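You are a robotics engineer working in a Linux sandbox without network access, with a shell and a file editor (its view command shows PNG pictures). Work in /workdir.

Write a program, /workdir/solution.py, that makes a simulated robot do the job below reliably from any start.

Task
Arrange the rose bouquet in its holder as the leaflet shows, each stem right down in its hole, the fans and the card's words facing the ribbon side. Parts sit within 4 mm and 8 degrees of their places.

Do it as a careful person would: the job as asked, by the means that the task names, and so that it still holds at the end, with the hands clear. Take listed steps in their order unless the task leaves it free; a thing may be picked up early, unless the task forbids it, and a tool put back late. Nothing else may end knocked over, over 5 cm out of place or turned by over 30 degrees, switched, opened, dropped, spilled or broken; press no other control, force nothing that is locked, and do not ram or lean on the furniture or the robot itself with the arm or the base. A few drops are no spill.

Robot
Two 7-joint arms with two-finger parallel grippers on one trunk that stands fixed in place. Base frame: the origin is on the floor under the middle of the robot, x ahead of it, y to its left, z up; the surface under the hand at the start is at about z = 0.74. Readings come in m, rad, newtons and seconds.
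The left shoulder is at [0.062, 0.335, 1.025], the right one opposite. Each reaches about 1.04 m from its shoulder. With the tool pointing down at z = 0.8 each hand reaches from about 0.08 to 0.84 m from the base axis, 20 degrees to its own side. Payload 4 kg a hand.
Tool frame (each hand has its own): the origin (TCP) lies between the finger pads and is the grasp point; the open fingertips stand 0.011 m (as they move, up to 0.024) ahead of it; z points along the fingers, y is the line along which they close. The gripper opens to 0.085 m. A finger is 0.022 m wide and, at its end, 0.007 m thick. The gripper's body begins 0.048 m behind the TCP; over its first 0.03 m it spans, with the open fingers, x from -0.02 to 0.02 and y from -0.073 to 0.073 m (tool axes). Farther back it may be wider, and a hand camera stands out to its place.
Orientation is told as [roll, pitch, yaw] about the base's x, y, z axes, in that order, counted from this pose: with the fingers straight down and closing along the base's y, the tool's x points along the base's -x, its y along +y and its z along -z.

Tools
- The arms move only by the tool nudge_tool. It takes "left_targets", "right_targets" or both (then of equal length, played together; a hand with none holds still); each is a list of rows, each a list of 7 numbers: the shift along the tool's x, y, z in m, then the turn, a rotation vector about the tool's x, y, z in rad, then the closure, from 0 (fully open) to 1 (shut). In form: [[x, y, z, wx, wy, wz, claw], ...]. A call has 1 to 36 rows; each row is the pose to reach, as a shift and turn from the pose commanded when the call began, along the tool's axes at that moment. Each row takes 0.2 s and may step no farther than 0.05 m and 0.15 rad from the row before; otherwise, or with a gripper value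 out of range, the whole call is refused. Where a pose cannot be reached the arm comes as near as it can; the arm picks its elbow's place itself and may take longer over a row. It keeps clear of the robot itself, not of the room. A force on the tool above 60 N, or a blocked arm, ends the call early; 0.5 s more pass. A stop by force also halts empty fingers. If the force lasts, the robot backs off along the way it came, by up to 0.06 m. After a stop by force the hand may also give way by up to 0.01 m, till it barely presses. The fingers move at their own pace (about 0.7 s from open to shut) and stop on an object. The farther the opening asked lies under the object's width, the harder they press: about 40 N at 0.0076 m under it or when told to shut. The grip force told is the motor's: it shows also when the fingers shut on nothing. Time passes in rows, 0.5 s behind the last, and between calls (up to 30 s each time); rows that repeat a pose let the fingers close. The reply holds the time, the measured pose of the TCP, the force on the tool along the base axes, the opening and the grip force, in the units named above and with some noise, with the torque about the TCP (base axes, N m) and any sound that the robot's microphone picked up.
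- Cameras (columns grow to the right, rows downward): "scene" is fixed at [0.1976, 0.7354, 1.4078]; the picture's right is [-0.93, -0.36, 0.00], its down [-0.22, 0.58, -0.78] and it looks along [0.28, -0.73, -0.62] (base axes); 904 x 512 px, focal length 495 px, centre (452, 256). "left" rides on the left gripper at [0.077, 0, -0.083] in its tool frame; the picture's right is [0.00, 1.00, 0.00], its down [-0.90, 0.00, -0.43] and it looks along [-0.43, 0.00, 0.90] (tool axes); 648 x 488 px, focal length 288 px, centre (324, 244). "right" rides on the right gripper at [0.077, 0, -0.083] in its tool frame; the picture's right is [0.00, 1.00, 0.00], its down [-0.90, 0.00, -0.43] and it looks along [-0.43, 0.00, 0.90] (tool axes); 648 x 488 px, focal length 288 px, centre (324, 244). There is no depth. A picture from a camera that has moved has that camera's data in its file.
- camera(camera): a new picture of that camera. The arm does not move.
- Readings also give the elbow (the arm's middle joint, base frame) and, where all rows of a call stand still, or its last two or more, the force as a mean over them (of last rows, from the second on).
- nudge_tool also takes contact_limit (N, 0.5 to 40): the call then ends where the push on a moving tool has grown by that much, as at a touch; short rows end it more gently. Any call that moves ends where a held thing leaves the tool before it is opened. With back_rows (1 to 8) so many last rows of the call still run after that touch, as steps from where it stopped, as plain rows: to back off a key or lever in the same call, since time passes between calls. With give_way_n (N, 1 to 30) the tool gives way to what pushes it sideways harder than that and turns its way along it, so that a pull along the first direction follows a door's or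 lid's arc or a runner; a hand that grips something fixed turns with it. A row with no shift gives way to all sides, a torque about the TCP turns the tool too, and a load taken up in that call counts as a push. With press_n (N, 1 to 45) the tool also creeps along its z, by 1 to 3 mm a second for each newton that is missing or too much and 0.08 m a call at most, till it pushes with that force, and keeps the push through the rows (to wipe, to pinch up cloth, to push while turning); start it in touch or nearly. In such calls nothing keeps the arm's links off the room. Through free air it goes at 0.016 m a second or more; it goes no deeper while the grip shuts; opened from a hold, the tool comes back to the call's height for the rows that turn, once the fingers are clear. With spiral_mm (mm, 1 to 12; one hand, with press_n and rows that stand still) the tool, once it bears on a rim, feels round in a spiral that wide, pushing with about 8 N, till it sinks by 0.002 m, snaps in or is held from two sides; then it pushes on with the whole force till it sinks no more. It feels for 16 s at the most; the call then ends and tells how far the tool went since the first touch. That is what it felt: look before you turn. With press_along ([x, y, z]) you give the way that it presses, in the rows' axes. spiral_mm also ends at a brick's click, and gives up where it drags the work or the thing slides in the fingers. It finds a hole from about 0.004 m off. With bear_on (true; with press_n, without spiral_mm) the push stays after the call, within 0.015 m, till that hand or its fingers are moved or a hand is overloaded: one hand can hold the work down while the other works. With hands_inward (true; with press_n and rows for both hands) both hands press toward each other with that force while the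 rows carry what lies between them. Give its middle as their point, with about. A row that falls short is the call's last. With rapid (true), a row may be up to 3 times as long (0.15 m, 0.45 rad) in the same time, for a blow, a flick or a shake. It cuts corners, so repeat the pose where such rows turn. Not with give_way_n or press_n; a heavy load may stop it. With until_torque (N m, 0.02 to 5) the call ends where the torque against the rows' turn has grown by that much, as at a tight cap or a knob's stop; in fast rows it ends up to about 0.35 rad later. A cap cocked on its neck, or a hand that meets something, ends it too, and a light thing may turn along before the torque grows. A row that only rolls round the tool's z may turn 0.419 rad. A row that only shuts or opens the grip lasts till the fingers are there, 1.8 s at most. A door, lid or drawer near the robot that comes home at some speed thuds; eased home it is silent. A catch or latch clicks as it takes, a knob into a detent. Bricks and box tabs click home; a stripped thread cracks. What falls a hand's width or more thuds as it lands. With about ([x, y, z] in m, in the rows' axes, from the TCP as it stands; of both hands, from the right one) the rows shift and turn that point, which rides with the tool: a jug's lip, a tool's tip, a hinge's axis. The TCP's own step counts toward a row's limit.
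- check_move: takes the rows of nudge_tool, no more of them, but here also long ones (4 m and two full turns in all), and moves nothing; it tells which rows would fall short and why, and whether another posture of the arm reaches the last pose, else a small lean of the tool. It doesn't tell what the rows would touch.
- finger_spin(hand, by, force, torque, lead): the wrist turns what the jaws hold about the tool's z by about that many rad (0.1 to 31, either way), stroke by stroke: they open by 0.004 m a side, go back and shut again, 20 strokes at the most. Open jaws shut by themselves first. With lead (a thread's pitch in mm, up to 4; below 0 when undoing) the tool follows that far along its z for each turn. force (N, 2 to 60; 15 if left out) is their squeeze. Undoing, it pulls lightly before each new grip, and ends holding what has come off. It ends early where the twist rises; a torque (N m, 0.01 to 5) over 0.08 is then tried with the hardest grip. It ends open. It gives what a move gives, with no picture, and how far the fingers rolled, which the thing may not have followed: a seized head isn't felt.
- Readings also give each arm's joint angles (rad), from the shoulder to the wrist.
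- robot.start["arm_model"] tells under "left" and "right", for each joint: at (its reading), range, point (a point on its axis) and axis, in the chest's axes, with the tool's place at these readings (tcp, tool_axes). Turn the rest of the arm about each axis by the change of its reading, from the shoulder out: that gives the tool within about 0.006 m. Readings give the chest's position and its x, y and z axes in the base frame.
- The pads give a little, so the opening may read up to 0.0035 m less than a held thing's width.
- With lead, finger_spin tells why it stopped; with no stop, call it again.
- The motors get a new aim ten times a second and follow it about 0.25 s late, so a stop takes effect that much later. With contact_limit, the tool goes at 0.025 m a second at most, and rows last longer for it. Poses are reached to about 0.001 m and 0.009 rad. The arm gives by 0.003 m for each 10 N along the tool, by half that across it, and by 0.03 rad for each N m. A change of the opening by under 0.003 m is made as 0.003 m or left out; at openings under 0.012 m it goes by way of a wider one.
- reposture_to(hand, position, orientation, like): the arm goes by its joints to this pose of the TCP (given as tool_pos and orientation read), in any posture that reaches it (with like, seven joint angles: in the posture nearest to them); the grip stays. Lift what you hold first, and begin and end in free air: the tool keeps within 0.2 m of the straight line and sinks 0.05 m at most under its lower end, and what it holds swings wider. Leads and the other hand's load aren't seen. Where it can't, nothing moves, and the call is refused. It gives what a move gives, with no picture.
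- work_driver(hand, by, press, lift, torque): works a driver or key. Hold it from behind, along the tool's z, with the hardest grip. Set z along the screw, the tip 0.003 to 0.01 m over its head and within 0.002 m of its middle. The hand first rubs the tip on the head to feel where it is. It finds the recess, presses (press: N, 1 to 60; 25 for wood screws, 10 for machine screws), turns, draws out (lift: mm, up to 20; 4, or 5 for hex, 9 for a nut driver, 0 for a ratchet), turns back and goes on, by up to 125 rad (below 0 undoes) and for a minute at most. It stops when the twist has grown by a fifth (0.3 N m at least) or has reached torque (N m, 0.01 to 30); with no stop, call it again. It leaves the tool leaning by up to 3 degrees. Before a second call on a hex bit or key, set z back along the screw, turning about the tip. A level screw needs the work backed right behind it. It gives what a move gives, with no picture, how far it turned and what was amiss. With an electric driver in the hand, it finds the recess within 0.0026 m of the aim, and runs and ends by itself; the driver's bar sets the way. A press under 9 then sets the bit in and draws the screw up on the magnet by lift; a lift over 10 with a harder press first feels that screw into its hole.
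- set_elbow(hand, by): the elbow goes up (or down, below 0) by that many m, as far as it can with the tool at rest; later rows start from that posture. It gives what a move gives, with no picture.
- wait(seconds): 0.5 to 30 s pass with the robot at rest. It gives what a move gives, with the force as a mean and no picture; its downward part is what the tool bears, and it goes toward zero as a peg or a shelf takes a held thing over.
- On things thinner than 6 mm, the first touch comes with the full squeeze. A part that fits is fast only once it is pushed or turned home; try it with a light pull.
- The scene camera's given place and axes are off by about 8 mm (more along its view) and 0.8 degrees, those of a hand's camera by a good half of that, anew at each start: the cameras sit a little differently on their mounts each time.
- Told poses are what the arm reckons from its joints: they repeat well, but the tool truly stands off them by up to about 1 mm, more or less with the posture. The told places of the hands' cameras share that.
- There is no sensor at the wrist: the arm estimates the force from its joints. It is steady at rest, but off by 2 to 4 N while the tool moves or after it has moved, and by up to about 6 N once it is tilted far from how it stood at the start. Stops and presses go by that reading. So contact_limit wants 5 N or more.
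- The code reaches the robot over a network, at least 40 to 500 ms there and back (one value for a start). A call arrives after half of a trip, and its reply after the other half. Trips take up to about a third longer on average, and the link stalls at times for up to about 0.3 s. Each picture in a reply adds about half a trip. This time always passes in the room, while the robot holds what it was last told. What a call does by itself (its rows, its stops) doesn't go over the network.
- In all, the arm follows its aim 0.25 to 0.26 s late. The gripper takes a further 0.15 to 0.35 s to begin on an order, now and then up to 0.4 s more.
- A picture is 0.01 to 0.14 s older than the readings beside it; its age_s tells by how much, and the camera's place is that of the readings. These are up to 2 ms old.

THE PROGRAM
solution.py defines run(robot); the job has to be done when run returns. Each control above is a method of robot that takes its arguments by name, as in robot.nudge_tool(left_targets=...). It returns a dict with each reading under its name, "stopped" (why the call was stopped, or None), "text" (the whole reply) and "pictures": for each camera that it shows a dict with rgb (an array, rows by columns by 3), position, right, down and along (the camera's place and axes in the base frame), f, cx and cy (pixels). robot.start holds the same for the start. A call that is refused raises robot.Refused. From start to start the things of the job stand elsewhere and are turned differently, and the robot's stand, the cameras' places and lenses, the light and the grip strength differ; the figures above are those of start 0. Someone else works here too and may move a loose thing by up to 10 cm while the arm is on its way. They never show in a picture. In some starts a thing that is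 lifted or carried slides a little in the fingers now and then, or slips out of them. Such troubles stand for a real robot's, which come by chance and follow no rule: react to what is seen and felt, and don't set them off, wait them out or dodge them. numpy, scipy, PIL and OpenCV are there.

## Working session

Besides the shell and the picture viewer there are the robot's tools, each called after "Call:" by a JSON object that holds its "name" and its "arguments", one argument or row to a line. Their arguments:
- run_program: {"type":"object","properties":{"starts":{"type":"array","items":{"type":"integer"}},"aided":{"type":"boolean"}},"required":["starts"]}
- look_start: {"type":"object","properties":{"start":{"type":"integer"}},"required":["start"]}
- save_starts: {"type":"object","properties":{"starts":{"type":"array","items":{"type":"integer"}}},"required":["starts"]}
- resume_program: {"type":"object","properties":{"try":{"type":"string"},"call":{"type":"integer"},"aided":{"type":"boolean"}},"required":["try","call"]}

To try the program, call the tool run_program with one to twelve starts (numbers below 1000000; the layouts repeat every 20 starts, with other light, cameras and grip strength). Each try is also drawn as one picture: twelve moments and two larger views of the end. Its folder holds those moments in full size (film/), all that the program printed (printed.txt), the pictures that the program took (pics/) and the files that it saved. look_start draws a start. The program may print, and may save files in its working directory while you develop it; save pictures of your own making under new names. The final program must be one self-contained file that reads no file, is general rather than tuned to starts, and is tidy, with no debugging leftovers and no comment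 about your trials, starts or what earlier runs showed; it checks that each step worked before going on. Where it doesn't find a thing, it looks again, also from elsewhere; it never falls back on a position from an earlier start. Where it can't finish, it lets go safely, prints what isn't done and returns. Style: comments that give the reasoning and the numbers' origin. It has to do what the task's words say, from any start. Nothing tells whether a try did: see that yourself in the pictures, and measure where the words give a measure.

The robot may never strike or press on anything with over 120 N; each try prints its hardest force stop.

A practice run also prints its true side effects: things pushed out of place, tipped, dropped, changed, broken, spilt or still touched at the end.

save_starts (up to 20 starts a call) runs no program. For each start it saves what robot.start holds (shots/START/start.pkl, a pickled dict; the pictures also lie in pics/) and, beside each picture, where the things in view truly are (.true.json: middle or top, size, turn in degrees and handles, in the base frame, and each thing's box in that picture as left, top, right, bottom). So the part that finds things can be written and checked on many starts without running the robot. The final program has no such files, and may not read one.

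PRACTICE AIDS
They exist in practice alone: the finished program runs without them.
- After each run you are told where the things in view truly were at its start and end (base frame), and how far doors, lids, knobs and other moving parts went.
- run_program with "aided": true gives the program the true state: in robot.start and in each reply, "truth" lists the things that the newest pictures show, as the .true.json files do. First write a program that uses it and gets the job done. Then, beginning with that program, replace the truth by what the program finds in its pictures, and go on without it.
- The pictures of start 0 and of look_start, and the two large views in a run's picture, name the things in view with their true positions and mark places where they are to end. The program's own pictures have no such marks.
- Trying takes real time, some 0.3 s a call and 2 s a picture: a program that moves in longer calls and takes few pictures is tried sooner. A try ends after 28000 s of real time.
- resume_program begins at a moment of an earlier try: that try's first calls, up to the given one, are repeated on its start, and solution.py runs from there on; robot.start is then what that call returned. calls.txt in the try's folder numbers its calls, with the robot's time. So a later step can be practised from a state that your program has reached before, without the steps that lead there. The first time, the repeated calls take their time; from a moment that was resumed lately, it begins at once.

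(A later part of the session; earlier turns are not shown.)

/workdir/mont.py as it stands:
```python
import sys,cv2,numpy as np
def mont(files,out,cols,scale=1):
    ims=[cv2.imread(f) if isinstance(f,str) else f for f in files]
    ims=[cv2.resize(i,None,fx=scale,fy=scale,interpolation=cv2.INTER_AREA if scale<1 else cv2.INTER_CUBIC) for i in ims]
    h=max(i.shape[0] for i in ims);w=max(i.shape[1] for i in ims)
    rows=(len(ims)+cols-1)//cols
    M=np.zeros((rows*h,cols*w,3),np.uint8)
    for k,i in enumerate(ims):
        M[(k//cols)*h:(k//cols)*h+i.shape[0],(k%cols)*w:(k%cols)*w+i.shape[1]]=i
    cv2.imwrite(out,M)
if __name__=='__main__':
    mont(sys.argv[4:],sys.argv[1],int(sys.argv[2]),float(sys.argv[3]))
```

```bash
cd /workdir; wc -l src/*.py; cat build.py off.py
```

```text
  145 src/a_base.py
  107 src/b_view.py
  247 src/c_arm.py
  246 src/d_things.py
  367 src/e_survey.py
  181 src/f_scene.py
  107 src/g_cell.py
 1400 total
"""build.py [exp file]: src/*.py -> lib.py (always) and solution.py (plus the experiment's run, if given)"""
import sys,glob,os
os.chdir('/workdir')
text=''.join(open(f).read() for f in sorted(glob.glob('src/*.py')))
open('lib.py','w').write(text)
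if len(sys.argv)>1 and sys.argv[1]=='lib': sys.exit()
if len(sys.argv)>1: text+='\n\n'+open(sys.argv[1]).read()
open('solution.py','w').write(text)
print(len(text.splitlines()),'lines')
import os; os.environ['OPENBLAS_NUM_THREADS']='1'
import pickle,sys,time,json,glob,subprocess
subprocess.run([sys.executable,'/workdir/build.py','lib'])
from lib import *
from mont import mont
np.set_printoptions(precision=4,suppress=True,linewidth=170)
class FakeRobot:
    def __init__(s,k=0): s.start=pickle.load(open(f'/workdir/shots/{k%20}/start.pkl','rb'))
def load(k,tags=None,recal=False):
    f=sorted(glob.glob(f'/workdir/runs/0[01][9012]_start{k}/log.pkl'))[-1]
    L=pickle.load(open(f,'rb')); cell=Cell(FakeRobot(k)); V={}
    T=[]
    for l in L:
        v=View(l['pic'],getattr(cell,l['side']),[x.at(l['tool']) for x in finger_solids(l['width'])+HAND_SOLIDS[:1]]); V.setdefault(l['tag'],[]).append(v)
        for t in l['truth']:
            if not any(o['name']==t['name'] and np.abs(np.subtract(o['centre'],t['centre'])).max()<0.006 for o in T): T.append(t)
    c=f.replace('log.pkl','mount.pkl')
    if recal or not os.path.exists(c):
        n=(calibrate(cell.left,V['L']+V['HL']),calibrate(cell.right,V['R']+V['HR']+V['R2'])) if k<20 else (calibrate(cell.left,V['L']),calibrate(cell.right,V['R']))
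        print('matches',n)
        pickle.dump((cell.left.mount,cell.right.mount),open(c,'wb'))
    cell.left.mount,cell.right.mount=pickle.load(open(c,'rb'))
    balance(cell.left,V['L']);balance(cell.right,V['R'])
    return cell,V,T
def bgr(a): return np.ascontiguousarray(a[...,::-1])

def draw(v,things,scale=1,marks=True):
    im=cv2.resize(bgr(v.rgb),None,fx=scale,fy=scale,interpolation=cv2.INTER_CUBIC)
    for t in things:
        for c,w,p in t.kind.marks:
            for u in (v.project(carry(t.place,p))+0.5)*scale-0.5:
                if abs(u).max()<5000: cv2.circle(im,tuple(np.round(u*16).astype(int)),12,(255,255,0) if w>0 else (255,0,255),-1,cv2.LINE_AA,4)
    return im
```

```bash
cd /workdir; cat src/a_base.py src/b_view.py
```

```text
"""Arranges the rose bouquet in its holder as the leaflet shows."""
import collections
import itertools
from dataclasses import dataclass, replace

import cv2
import numpy as np
from scipy import ndimage
from scipy.optimize import least_squares
from scipy.spatial.transform import Rotation


# ----------------------------------------------------------------------------------------------
# Geometry. Lengths are in m, angles in rad; a pose is a 4 x 4 matrix in the base frame.
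# ----------------------------------------------------------------------------------------------

X, Y, Z = np.eye(3)
DEG = np.pi / 180


def length(v):
    return np.sqrt(np.einsum("...i,...i->...", v, v))


def unit(v):
    v = np.asarray(v, float)
    return v / np.maximum(length(v), 1e-12)[..., None]


def heading(azimuth, slope=0.0):
    """The direction at this azimuth that rises by this slope."""
    return np.array([np.cos(azimuth) * np.cos(slope), np.sin(azimuth) * np.cos(slope), np.sin(slope)])


def turn(vectors):
    """Rotation matrices from rotation vectors."""
    vectors = np.asarray(vectors, float)
    return Rotation.from_rotvec(vectors.reshape(-1, 3)).as_matrix().reshape(vectors.shape + (3,))


def turn_vector(matrices):
    return Rotation.from_matrix(matrices).as_rotvec()


def frame(z, x=None):
    """Axes (as columns) with this z, and with x as near to the given one as can be."""
    z = unit(z)
    if x is None or length(np.cross(z, x)) < 1e-6:
        x = np.eye(3)[np.argmin(np.abs(z))]
    y = unit(np.cross(z, x))
    return np.stack([np.cross(y, z), y, z], 1)


def pose(position=(0, 0, 0), axes=np.eye(3)):
    position, axes = np.asarray(position, float), np.asarray(axes, float)
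    matrix = np.zeros(np.broadcast_shapes(position.shape[:-1], axes.shape[:-2]) + (4, 4))
    matrix[..., :3, :3], matrix[..., :3, 3], matrix[..., 3, 3] = axes, position, 1
    return matrix


def spun(angle):
    """The pose that is turned by this angle about z."""
    return pose(axes=turn(np.multiply.outer(angle, Z)))


def shifted(poses, shift):
    return pose(poses[..., :3, 3] + shift, poses[..., :3, :3])


def inverse(poses):
    return np.linalg.inv(poses)


def carry(poses, points):
    """Points given in the frame of each pose, seen from the base."""
    points = np.asarray(points, float)
    if points.ndim == 1:
        return poses[..., :3, :3] @ points + poses[..., :3, 3]
    return points @ np.swapaxes(poses[..., :3, :3], -1, -2) + poses[..., None, :3, 3]


def between(first, last, shares):
    """Poses on the straight way from one pose to another."""
    shares = np.asarray(shares, float)[:, None]
    twist = turn_vector(first[:3, :3].T @ last[:3, :3])
    return pose(first[:3, 3] + shares * (last[:3, 3] - first[:3, 3]), first[:3, :3] @ turn(shares * twist))


class Solid:
    """A box, or a cylinder about its z, that stands for a part of a thing or of the robot."""

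    def __init__(self, place, half, is_round=False):
        self.place, self.half, self.is_round = place, np.asarray(half, float), is_round

    @staticmethod
    def box(x, y, z):
        low, high = np.sort(np.array([x, y, z], float), 1).T
        return Solid(pose((low + high) / 2), (high - low) / 2)

    @staticmethod
    def rod(radius, start, end):
        start, end = (np.multiply(Z, p) if np.isscalar(p) else np.asarray(p, float) for p in (start, end))
        return Solid(pose((start + end) / 2, frame(end - start)), [radius, radius, length(end - start) / 2], True)

    def at(self, place):
        return Solid(place @ self.place, self.half, self.is_round)

    def distance(self, points):
        """How far the points lie outside; below zero inside."""
        local = np.abs((points - self.place[:3, 3]) @ self.place[:3, :3])
        if self.is_round:
            out = np.stack([np.hypot(local[..., 0], local[..., 1]), local[..., 2]], -1) - self.half[1:]
        else:
            out = local - self.half
        return length(np.maximum(out, 0)) + np.minimum(out.max(-1), 0)

    def skin(self, spacing):
        """Points on the surface, about this far apart."""
        lines = [np.linspace(-1, 1, int(np.ceil(2 * h / spacing)) + 1) for h in self.half]
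        grid = np.stack(np.meshgrid(*lines), -1).reshape(-1, 3)
        grid = grid[np.abs(grid).max(1) == 1]
        if self.is_round:
            grid[:, :2] = unit(grid[:, :2]) * np.abs(grid[:, :2]).max(1, keepdims=True)
        return carry(self.place, grid * self.half)

    def hides(self, eye, points):
        """Whether the solid, taken as a box, lies on the sight line from the eye to each point."""
        axes = self.place[:3, :3]
        start, way = (eye - self.place[:3, 3]) @ axes, (points - eye) @ axes + 1e-12
        half = self.half * ([0.85, 0.85, 1] if self.is_round else 1)
        a, b = (-half - start) / way, (half - start) / way
        enter, leave = np.minimum(a, b).max(-1), np.maximum(a, b).min(-1)
        return (enter < leave) & (enter < 1) & (leave > 0)


def clearance(points, solids, enough=0.05):
    """The least distance from each set of points (last but one axis) to the solids, up to `enough`."""
    least = np.full(points.shape[:-2], enough)
    low, high = points.min(-2), points.max(-2)
    middle, radius = (low + high) / 2, length(high - low) / 2
    for solid in solids:
        near = solid.distance(middle) - radius < least
        if near.any():
            least[near] = np.minimum(least[near], solid.distance(points[near]).min(-1))
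    return least


# ----------------------------------------------------------------------------------------------
# Pictures
# ----------------------------------------------------------------------------------------------

class View:
    """A picture of a hand's camera, with the means to get from its pixels to the room and back."""

    def __init__(self, picture, arm, robot_parts):
        self.rgb, self.arm, self.robot_parts = picture["rgb"], arm, robot_parts
        self.told = pose(picture["position"], frame(picture["along"], picture["right"]))
        self.focal = float(picture["f"])
        self.middle = np.array([picture["cx"], picture["cy"]]) - 0.5    # pixel centres are whole numbers

    @property
    def place(self):
        return self.told @ self.arm.mount

    @property
    def eye(self):
        return self.place[:3, 3]

    def project(self, points):
        place, middle = self.place.astype(points.dtype), self.middle.astype(points.dtype)
        local = (points - place[:3, 3]) @ place[:3, :3]
        return local[..., :2] * (self.focal / np.maximum(local[..., 2:], 1e-3)) + middle

    def shows(self, points):
        return (np.abs(self.project(points) - self.middle) < self.middle).all(-1)

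    def sees(self, point, solids):
        return self.shows(point) and not any(solid.hides(self.eye, point) for solid in self.robot_parts + solids)

    def rays(self, pixels):
        flat = (np.asarray(pixels, float) - self.middle) / self.focal
        return unit(np.concatenate([flat, np.ones_like(flat[..., :1])], -1) @ self.place[:3, :3].T)

    def on_level(self, pixels, height):
        rays = self.rays(pixels)
        return self.eye + rays * (height - self.eye[2]) / np.minimum(rays[..., 2:], -1e-3)


# Where the hand can show in its own picture, at any opening (column, row).
OWN_HAND = np.array([[0, 350], [130, 330], [180, 283], [470, 283], [520, 330], [648, 350], [648, 488], [0, 488]])


def landmarks(view):
    """Marked points of a picture: their sight lines in the camera's frame, and their descriptions.

    They are sought in the picture as it would look from straight above, where level surfaces look
    the same in all views.
    """
    size, spacing = 640, 0.0011
    middle = view.on_level(view.middle - [0, 90], 0.76)
    corner = middle - np.array([1, 1, 0]) * size * spacing / 2
    grid = np.dstack([*np.meshgrid(np.arange(size), np.arange(size)), np.zeros((size, size))])
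    pixels = view.project(corner + grid * spacing).astype(np.float32)
    free = cv2.fillPoly(np.full(view.rgb.shape[:2], 255, np.uint8), [OWN_HAND], 0)
    free = cv2.erode(cv2.remap(free, pixels, None, cv2.INTER_NEAREST), np.ones((11, 11)))
    grey = cv2.remap(cv2.cvtColor(view.rgb, cv2.COLOR_RGB2GRAY), pixels, None, cv2.INTER_CUBIC)
    grey = (np.sqrt(grey / 255) * 255).astype(np.uint8)      # brings out what lies in the shade
    sift = cv2.SIFT_create(1500, contrastThreshold=0.012, enable_precise_upscale=True)
    spots = {spot.pt: cv2.KeyPoint(*spot.pt, spot.size, 0, 0, spot.octave) for spot in sift.detect(grey, free)}
    spots, descriptions = sift.compute(grey, list(spots.values()))
    if len(spots) < 3:
        return np.zeros((0, 3)), np.zeros((0, 128), np.float32)
    points = corner + np.array([(*spot.pt, 0) for spot in spots]) * spacing
    local = carry(inverse(view.place), points)
    return local / local[:, 2:], np.sqrt(descriptions / np.maximum(descriptions.sum(1, keepdims=True), 1))


def calibrate(arm, views):
    """Finds how the camera sits on the hand, which is told only to within some mm and half a degree.

    The mount is the one that makes the two sight lines meet for each point that shows in two
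    pictures. The pictures must differ in roll and in tilt.
    """
    marks, told, focal = [landmarks(view) for view in views], np.array([view.told for view in views]), views[0].focal
    pairs = []
    for i, k in itertools.combinations(range(len(views)), 2):
        if min(len(marks[i][0]), len(marks[k][0])) < 3:
            continue
        a, b = marks[i][0] @ told[i, :3, :3].T, marks[k][0] @ told[k, :3, :3].T
        miss = unit(np.cross(told[i, :3, 3] - told[k, :3, 3], a)) @ b.T
        gaps = np.sqrt(np.maximum(2 - 2 * marks[i][1] @ marks[k][1].T, 0))
        gaps[np.abs(miss) * focal > 15] = 2                  # the mount's error can't be more than that
        best, second = np.partition(gaps, 1, 1)[:, :2].T
        pairs += [(i, k, marks[i][0][n], marks[k][0][np.argmin(gaps[n])])
                  for n in np.flatnonzero((best < 0.7 * second) & (best < 0.45))]
    if len(pairs) < 100:
        raise Setback(f"too few points to calibrate the {arm.side} camera")
    first, second, first_rays, second_rays = map(np.array, zip(*pairs))

    def misses(mount):
        places = told @ pose(mount[:3], turn(mount[3:]))
        a = np.einsum("nij,nj->ni", places[first, :3, :3], first_rays)
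        b = np.einsum("nij,nj->ni", places[second, :3, :3], second_rays)
        base = places[first, :3, 3] - places[second, :3, 3]
        across_a, across_b = np.cross(base, a), np.cross(base, b)
        pixels = focal * (a * across_b).sum(1) / np.hypot(length(across_a), length(across_b) + 1e-9)
        return np.r_[pixels, mount / 0.02]                   # the last terms hold what the pictures leave open

    mount = np.zeros(6)
    for pixels in (4, 1, 0.35):
        mount = least_squares(misses, mount, loss="cauchy", f_scale=pixels, x_scale=0.01).x
    arm.mount = pose(mount[:3], turn(mount[3:]))
```

```bash
cd /workdir; cat src/c_arm.py
```

```text
# ----------------------------------------------------------------------------------------------
# The robot: its shape, its kinematics and its moves
# ----------------------------------------------------------------------------------------------

FULL_OPENING = 0.0853
TOOL_AT_REST = np.diag([-1.0, 1.0, -1.0])          # the tool's axes at roll = pitch = yaw = 0
CAMERA_PLACE = np.array([0.077, 0.0, -0.083])      # in the tool frame, as the manual gives it
ROW_SHIFT, ROW_TURN, MOST_ROWS = 0.048, 0.145, 36  # just under what nudge_tool allows


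class Setback(Exception):
    """A step did not work; the job looks again and has another go."""


def fingertip(opening):
    """How far the fingertips stand ahead of the TCP: they swing forward as they close."""
    return np.interp(opening, [0.017, 0.051, 0.068, FULL_OPENING], [0.0245, 0.021, 0.017, 0.011])


def finger_solids(opening):
    """Both fingers in the tool frame: a thin end, the thicker rest of the pad, and the knuckle."""
    tip, inner = fingertip(opening), opening / 2
    return [Solid.box((-wide, wide), (side * inner, side * (inner + thick)), (tip - back, tip - front))
            for side in (-1, 1)
            for wide, thick, front, back in ((0.011, 0.007, 0, 0.007), (0.011, 0.013, 0.007, 0.039),
                                             (0.018, 0.034, 0.039, 0.065))]


# The rest of the hand in the tool frame, measured in pictures that the other hand took of it.
HAND_SOLIDS = [
    Solid.box((-0.020, 0.020), (-0.074, 0.074), (-0.085, -0.046)),    # palm and finger links
    Solid.rod(0.040, -0.15, -0.075),                                   # motor housing
    Solid.box((-0.057, -0.03), (-0.018, 0.018), (-0.120, -0.081)),    # connector
    Solid.box((0.03, 0.100), (-0.022, 0.022), (-0.118, -0.080)),      # camera on its bracket
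    Solid.box((0.03, 0.082), (-0.046, 0.046), (-0.168, -0.138)),      # module on the wrist
    Solid.rod(0.048, -0.33, -0.15),                                    # wrist
]
HAND_SKIN = np.vstack([solid.skin(0.02 if solid.half[2] > 0.05 else 0.013) for solid in HAND_SOLIDS])
LINK_RADIUS = 0.055
JOINT_LEVERS = np.array([0.7, 0.7, 0.5, 0.6, 0.4, 0.4, 0.12])   # how far the hand moves per rad, at most


def finger_skin(opening):
    return np.vstack([solid.skin(0.005 if solid.half[0] < 0.015 else 0.01) for solid in finger_solids(opening)])


class Arm:
    """One arm. `readings` is shared by both arms and always holds the newest reply."""

    def __init__(self, robot, side, readings):
        self.robot, self.side, self.readings = robot, side, readings
        model = robot.start["arm_model"][side]
        chest = pose(robot.start["chest position"], np.transpose(robot.start["chest axes"]))
        self.model_angles = np.array(model["at"])
        self.lowest, self.highest = np.transpose(model["range"])
        self.joint_points = carry(chest, model["point"])
        self.joint_axes = unit(model["axis"] @ chest[:3, :3].T)
        self.model_tool = chest @ pose(model["tcp"], frame(model["tool_axes"][2], model["tool_axes"][0]))
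        self.shoulder = self.joint_points[1]
        self.opening = self.width          # the opening that is asked of the fingers
        self.mount = np.eye(4)             # how the camera truly sits, against what is told
        self.cast = np.zeros(2, np.float32)   # and its colour cast
        self.load = None                   # the thing in the fingers
        self.hold = None                   # and its pose in the tool frame

    # ---- readings

    def read(self, name):
        return np.array(self.readings[f"{self.side}_{name}"], float)

    @property
    def tool(self):
        axes = Rotation.from_euler("xyz", self.read("orientation")).as_matrix() @ TOOL_AT_REST
        return pose(self.read("tool_pos"), axes)

    @property
    def angles(self):
        return self.read("joint angles")

    @property
    def width(self):
        return float(self.read("gripper_width"))

    # ---- kinematics

    def forward(self, angles):
        """Tool poses, joint points and joint axes for rows of joint angles."""
        angles = np.atleast_2d(angles)
        turns = turn((angles - self.model_angles)[..., None] * self.joint_axes)
        axes, shift = np.tile(np.eye(3), (len(angles), 1, 1)), np.zeros((len(angles), 3))
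        points, directions = np.empty((2, len(angles), 7, 3))
        for i in range(7):
            points[:, i], directions[:, i] = axes @ self.joint_points[i] + shift, axes @ self.joint_axes[i]
            axes = axes @ turns[:, i]
            shift = points[:, i] - axes @ self.joint_points[i]
        return pose(shift, axes) @ self.model_tool, points, directions

    def converge(self, goals, seeds, steps=24):
        """Joint angles near the seeds that reach the goals, and whether they do.

        The spare joint keeps the elbow up and the joints off their stops. The last joint is left
        free and wrapped afterwards, since it can be wound either way round.
        """
        angles = np.array(np.broadcast_to(seeds, (len(goals), 7)))
        low, high = self.lowest + 0.1, self.highest - 0.1
        for step in range(steps + 1):
            tools, points, directions = self.forward(angles)
            twist = turn_vector(goals[:, :3, :3] @ tools[:, :3, :3].transpose(0, 2, 1))
            error = np.hstack([goals[:, :3, 3] - tools[:, :3, 3], 0.3 * twist])
            if step == steps:
                break
            swing = np.cross(directions, tools[:, None, :3, 3] - points)
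            rates = np.concatenate([swing, 0.3 * directions], 2)
            ease = 0.5 * (np.maximum(low + 0.3 - angles, 0) - np.maximum(angles - high + 0.3, 0))
            ease[:, 2], ease[:, 6] = -0.3 * angles[:, 2], 0
            ease *= step < steps - 6
            rest = error - np.einsum("nji,nj->ni", rates, ease)
            normal = rates.transpose(0, 2, 1) @ rates + 1e-4 * np.eye(6)
            change = (rates @ np.linalg.solve(normal, rest[..., None]))[..., 0] + ease
            angles += change * np.minimum(1, 0.5 / (np.abs(change).max(1, keepdims=True) + 1e-9))
            angles[:, :6] = np.clip(angles[:, :6], low[:6], high[:6])
        angles[:, 6] = (angles[:, 6] + np.pi) % (2 * np.pi) - np.pi
        # An elbow that is all but straight leaves no reach in hand for corrections.
        sound = (np.abs(angles[:, [2, 4, 6]]) < [0.8, 2.1, 2.8]).all(1) & (angles[:, 3] > 0.4)
        return angles, sound & (length(error) < 0.001)

    def solve(self, goals):
        """The handiest elbow-up posture for each tool pose, and whether there is one."""
        wrists = np.array([[0, 1.3], [1.3, 1.3], [-1.3, 1.3], [0, -0.8]])
        seeds = np.tile([0, 0.6, 0, 1.4, 0, 0, 0], (len(goals), len(wrists), 1))
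        seeds[..., 4:6] = wrists
        way = carry(goals, -0.31 * Z) - self.shoulder
        seeds[..., 0] = np.sign(self.joint_axes[0, 2]) * np.arctan2(way[:, 1], way[:, 0])[:, None]
        angles, reached = self.converge(np.repeat(goals, len(wrists), 0), seeds.reshape(-1, 7))
        angles, reached = angles.reshape(seeds.shape), reached.reshape(seeds.shape[:2])
        best = np.argmin(np.abs(angles[..., 4]) + 1.5 * (angles[..., 5] < 0) + 100 * ~reached, 1)
        rows = np.arange(len(goals))
        return angles[rows, best], reached[rows, best]

    def link_points(self, angles):
        """Points along the middle of the upper arm's outer half and of the forearm."""
        points = self.forward(angles)[1]
        shares = np.linspace(0, 1, 7)[:, None]
        return np.concatenate([points[:, i, None] + shares * (points[:, k, None] - points[:, i, None])
                               for i, k in ((2, 3), (3, 5))], 1)

    def skin(self):
        """Points on the hand and on what it holds, in the tool frame."""
        load = [solid.skin(0.01) for solid in self.load.solids(self.hold)] if self.load else []
        return np.vstack([HAND_SKIN, finger_skin(self.width)] + load)

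    def room(self, angles, solids):
        """The clearance between the solids and the arm with its load, for rows of joint angles."""
        hand = clearance(carry(self.forward(angles)[0], self.skin()), solids)
        return np.minimum(hand, clearance(self.link_points(angles), solids, 0.05 + LINK_RADIUS) - LINK_RADIUS)

    def route(self, goal, solids):
        """Postures that lead to the goal clear of the solids, or None.

        If the direct way is barred, either end is tried raised: the shoulder leans back, with the
        elbow or the wrist making up for the tilt.
        """
        start = self.angles
        lifts = [np.array([0, -size, 0, size * share, 0, size * (1 - share), 0])
                 for size, share in ((0, 0), (0.15, 0), (0.3, 1), (0.3, 0), (0.5, 0.5), (0.55, 0), (0.8, 0.6))]
        at_start, at_goal = self.room(np.array([start, goal]), solids) - 0.003
        for first, last in sorted(itertools.product(lifts, lifts), key=lambda pair: -pair[0][1] - pair[1][1]):
            corners = np.clip([start, start + first, goal + last, goal], self.lowest + 0.1, self.highest - 0.1)
            way = np.vstack([start] + [np.linspace(a, b, int(np.abs((b - a) * JOINT_LEVERS).max() / 0.02) + 2)[1:]
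                                       for a, b in zip(corners, corners[1:])])
            gone = np.cumsum(np.r_[0, length(np.diff(self.forward(way)[0][:, :3, 3], axis=0))])
            need = np.minimum(0.025, np.minimum(at_start + 0.2 * gone, at_goal + 0.2 * (gone[-1] - gone)))
            if all((self.room(way[k::4], solids) >= need[k::4]).all() for k in range(min(4, len(way)))):
                return way
        return None

    def solids(self):
        """The arm as it stands, for the other arm to keep clear of."""
        tool, points = self.tool, self.forward(self.angles)[1][0]
        parts = [solid.at(tool) for solid in HAND_SOLIDS + finger_solids(self.width)]
        parts += [Solid.rod(LINK_RADIUS, points[i], points[k]) for i, k in ((1, 3), (3, 5))]
        parts += [Solid(pose(points[i]), [LINK_RADIUS] * 3, True) for i in (3, 5)]
        return parts + (self.load.solids(tool @ self.hold) if self.load else [])

    # ---- moves

    def call(self, name, **arguments):
        """Makes a call, keeps its readings and returns why it was stopped, if it was."""
        try:
            self.readings.update(getattr(self.robot, name)(**arguments))
        except self.robot.Refused as refusal:
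            raise Setback(f"the {self.side} arm refused a move: {refusal}") from refusal
        return self.readings["stopped"]

    def rows(self, tools):
        steps = inverse(self.tool) @ tools
        claw = np.full(len(steps), np.clip(1 - self.opening / FULL_OPENING, 0, 1))
        return np.column_stack([steps[:, :3, 3], turn_vector(steps[:, :3, :3]), claw]).tolist()

    def nudge(self, tools, **options):
        return self.call("nudge_tool", **{f"{self.side}_targets": self.rows(tools)}, **options)

    def glide(self, goal, stride=ROW_SHIFT, **options):
        """Moves the tool straight to a pose near by. Returns why it was stopped, if it was."""
        step = inverse(self.tool) @ goal
        count = max(length(step[:3, 3]) / stride, length(turn_vector(step[:3, :3])) / ROW_TURN)
        count = int(min(count + 1, MOST_ROWS - 1))
        return self.nudge(between(self.tool, goal, np.minimum(np.arange(1, count + 2) / count, 1)), **options)

    def set_opening(self, opening):
        self.opening = min(opening, FULL_OPENING)
        return self.nudge(np.array([self.tool] * 3))

    def follow(self, postures):
        """Takes the tool along the way that the joints would take it through these postures."""
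        tools = self.forward(postures)[0]
        steps = inverse(tools[:-1]) @ tools[1:]
        turns = length(turn_vector(steps[:, :3, :3]))
        effort = np.cumsum(np.r_[0, np.maximum(length(steps[:, :3, 3]) / ROW_SHIFT, turns / ROW_TURN) + 1e-9])
        marks = np.linspace(0, effort[-1], int(effort[-1] * 1.1) + 2)[1:]
        way = np.column_stack([np.interp(marks, effort, column) for column in postures.T])
        while len(way):
            tools = self.forward(way[:MOST_ROWS - 1])[0]
            # Rows are rotation vectors from the call's first pose. Far from it they step wider
            # than the tool turns, and a new call has to begin.
            rows = np.vstack([np.zeros(7), self.rows(tools)])
            fits = (length(np.diff(rows[:, 3:6], axis=0)) < 0.149) & (length(rows[1:, 3:6]) < 2.6)
            count = max(1, int(np.argmin(np.r_[fits, False])))
            check = self.robot.check_move(**{f"{self.side}_targets": self.rows(tools[:count])})
            if check.get(f"{self.side} hand would fall short"):
                stopped = self.reposture(way[count - 1])
            else:
                stopped = self.nudge(tools[list(range(count)) + [count - 1] * (count == len(way))])
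                # In rows the arm picks its own elbow; plans hold only for the posture they chose.
                if not stopped and np.abs(self.angles - way[count - 1]).max() > 0.6:
                    stopped = self.reposture(way[count - 1])
            if stopped:
                raise Setback(f"the {self.side} arm was stopped on its way: {stopped}")
            way = way[count:]

    def reposture(self, angles):
        goal = self.forward(angles)[0][0]
        orientation = Rotation.from_matrix(goal[:3, :3] @ TOOL_AT_REST).as_euler("xyz")
        return self.call("reposture_to", hand=self.side, position=goal[:3, 3].tolist(),
                         orientation=orientation.tolist(), like=np.asarray(angles).tolist())
```

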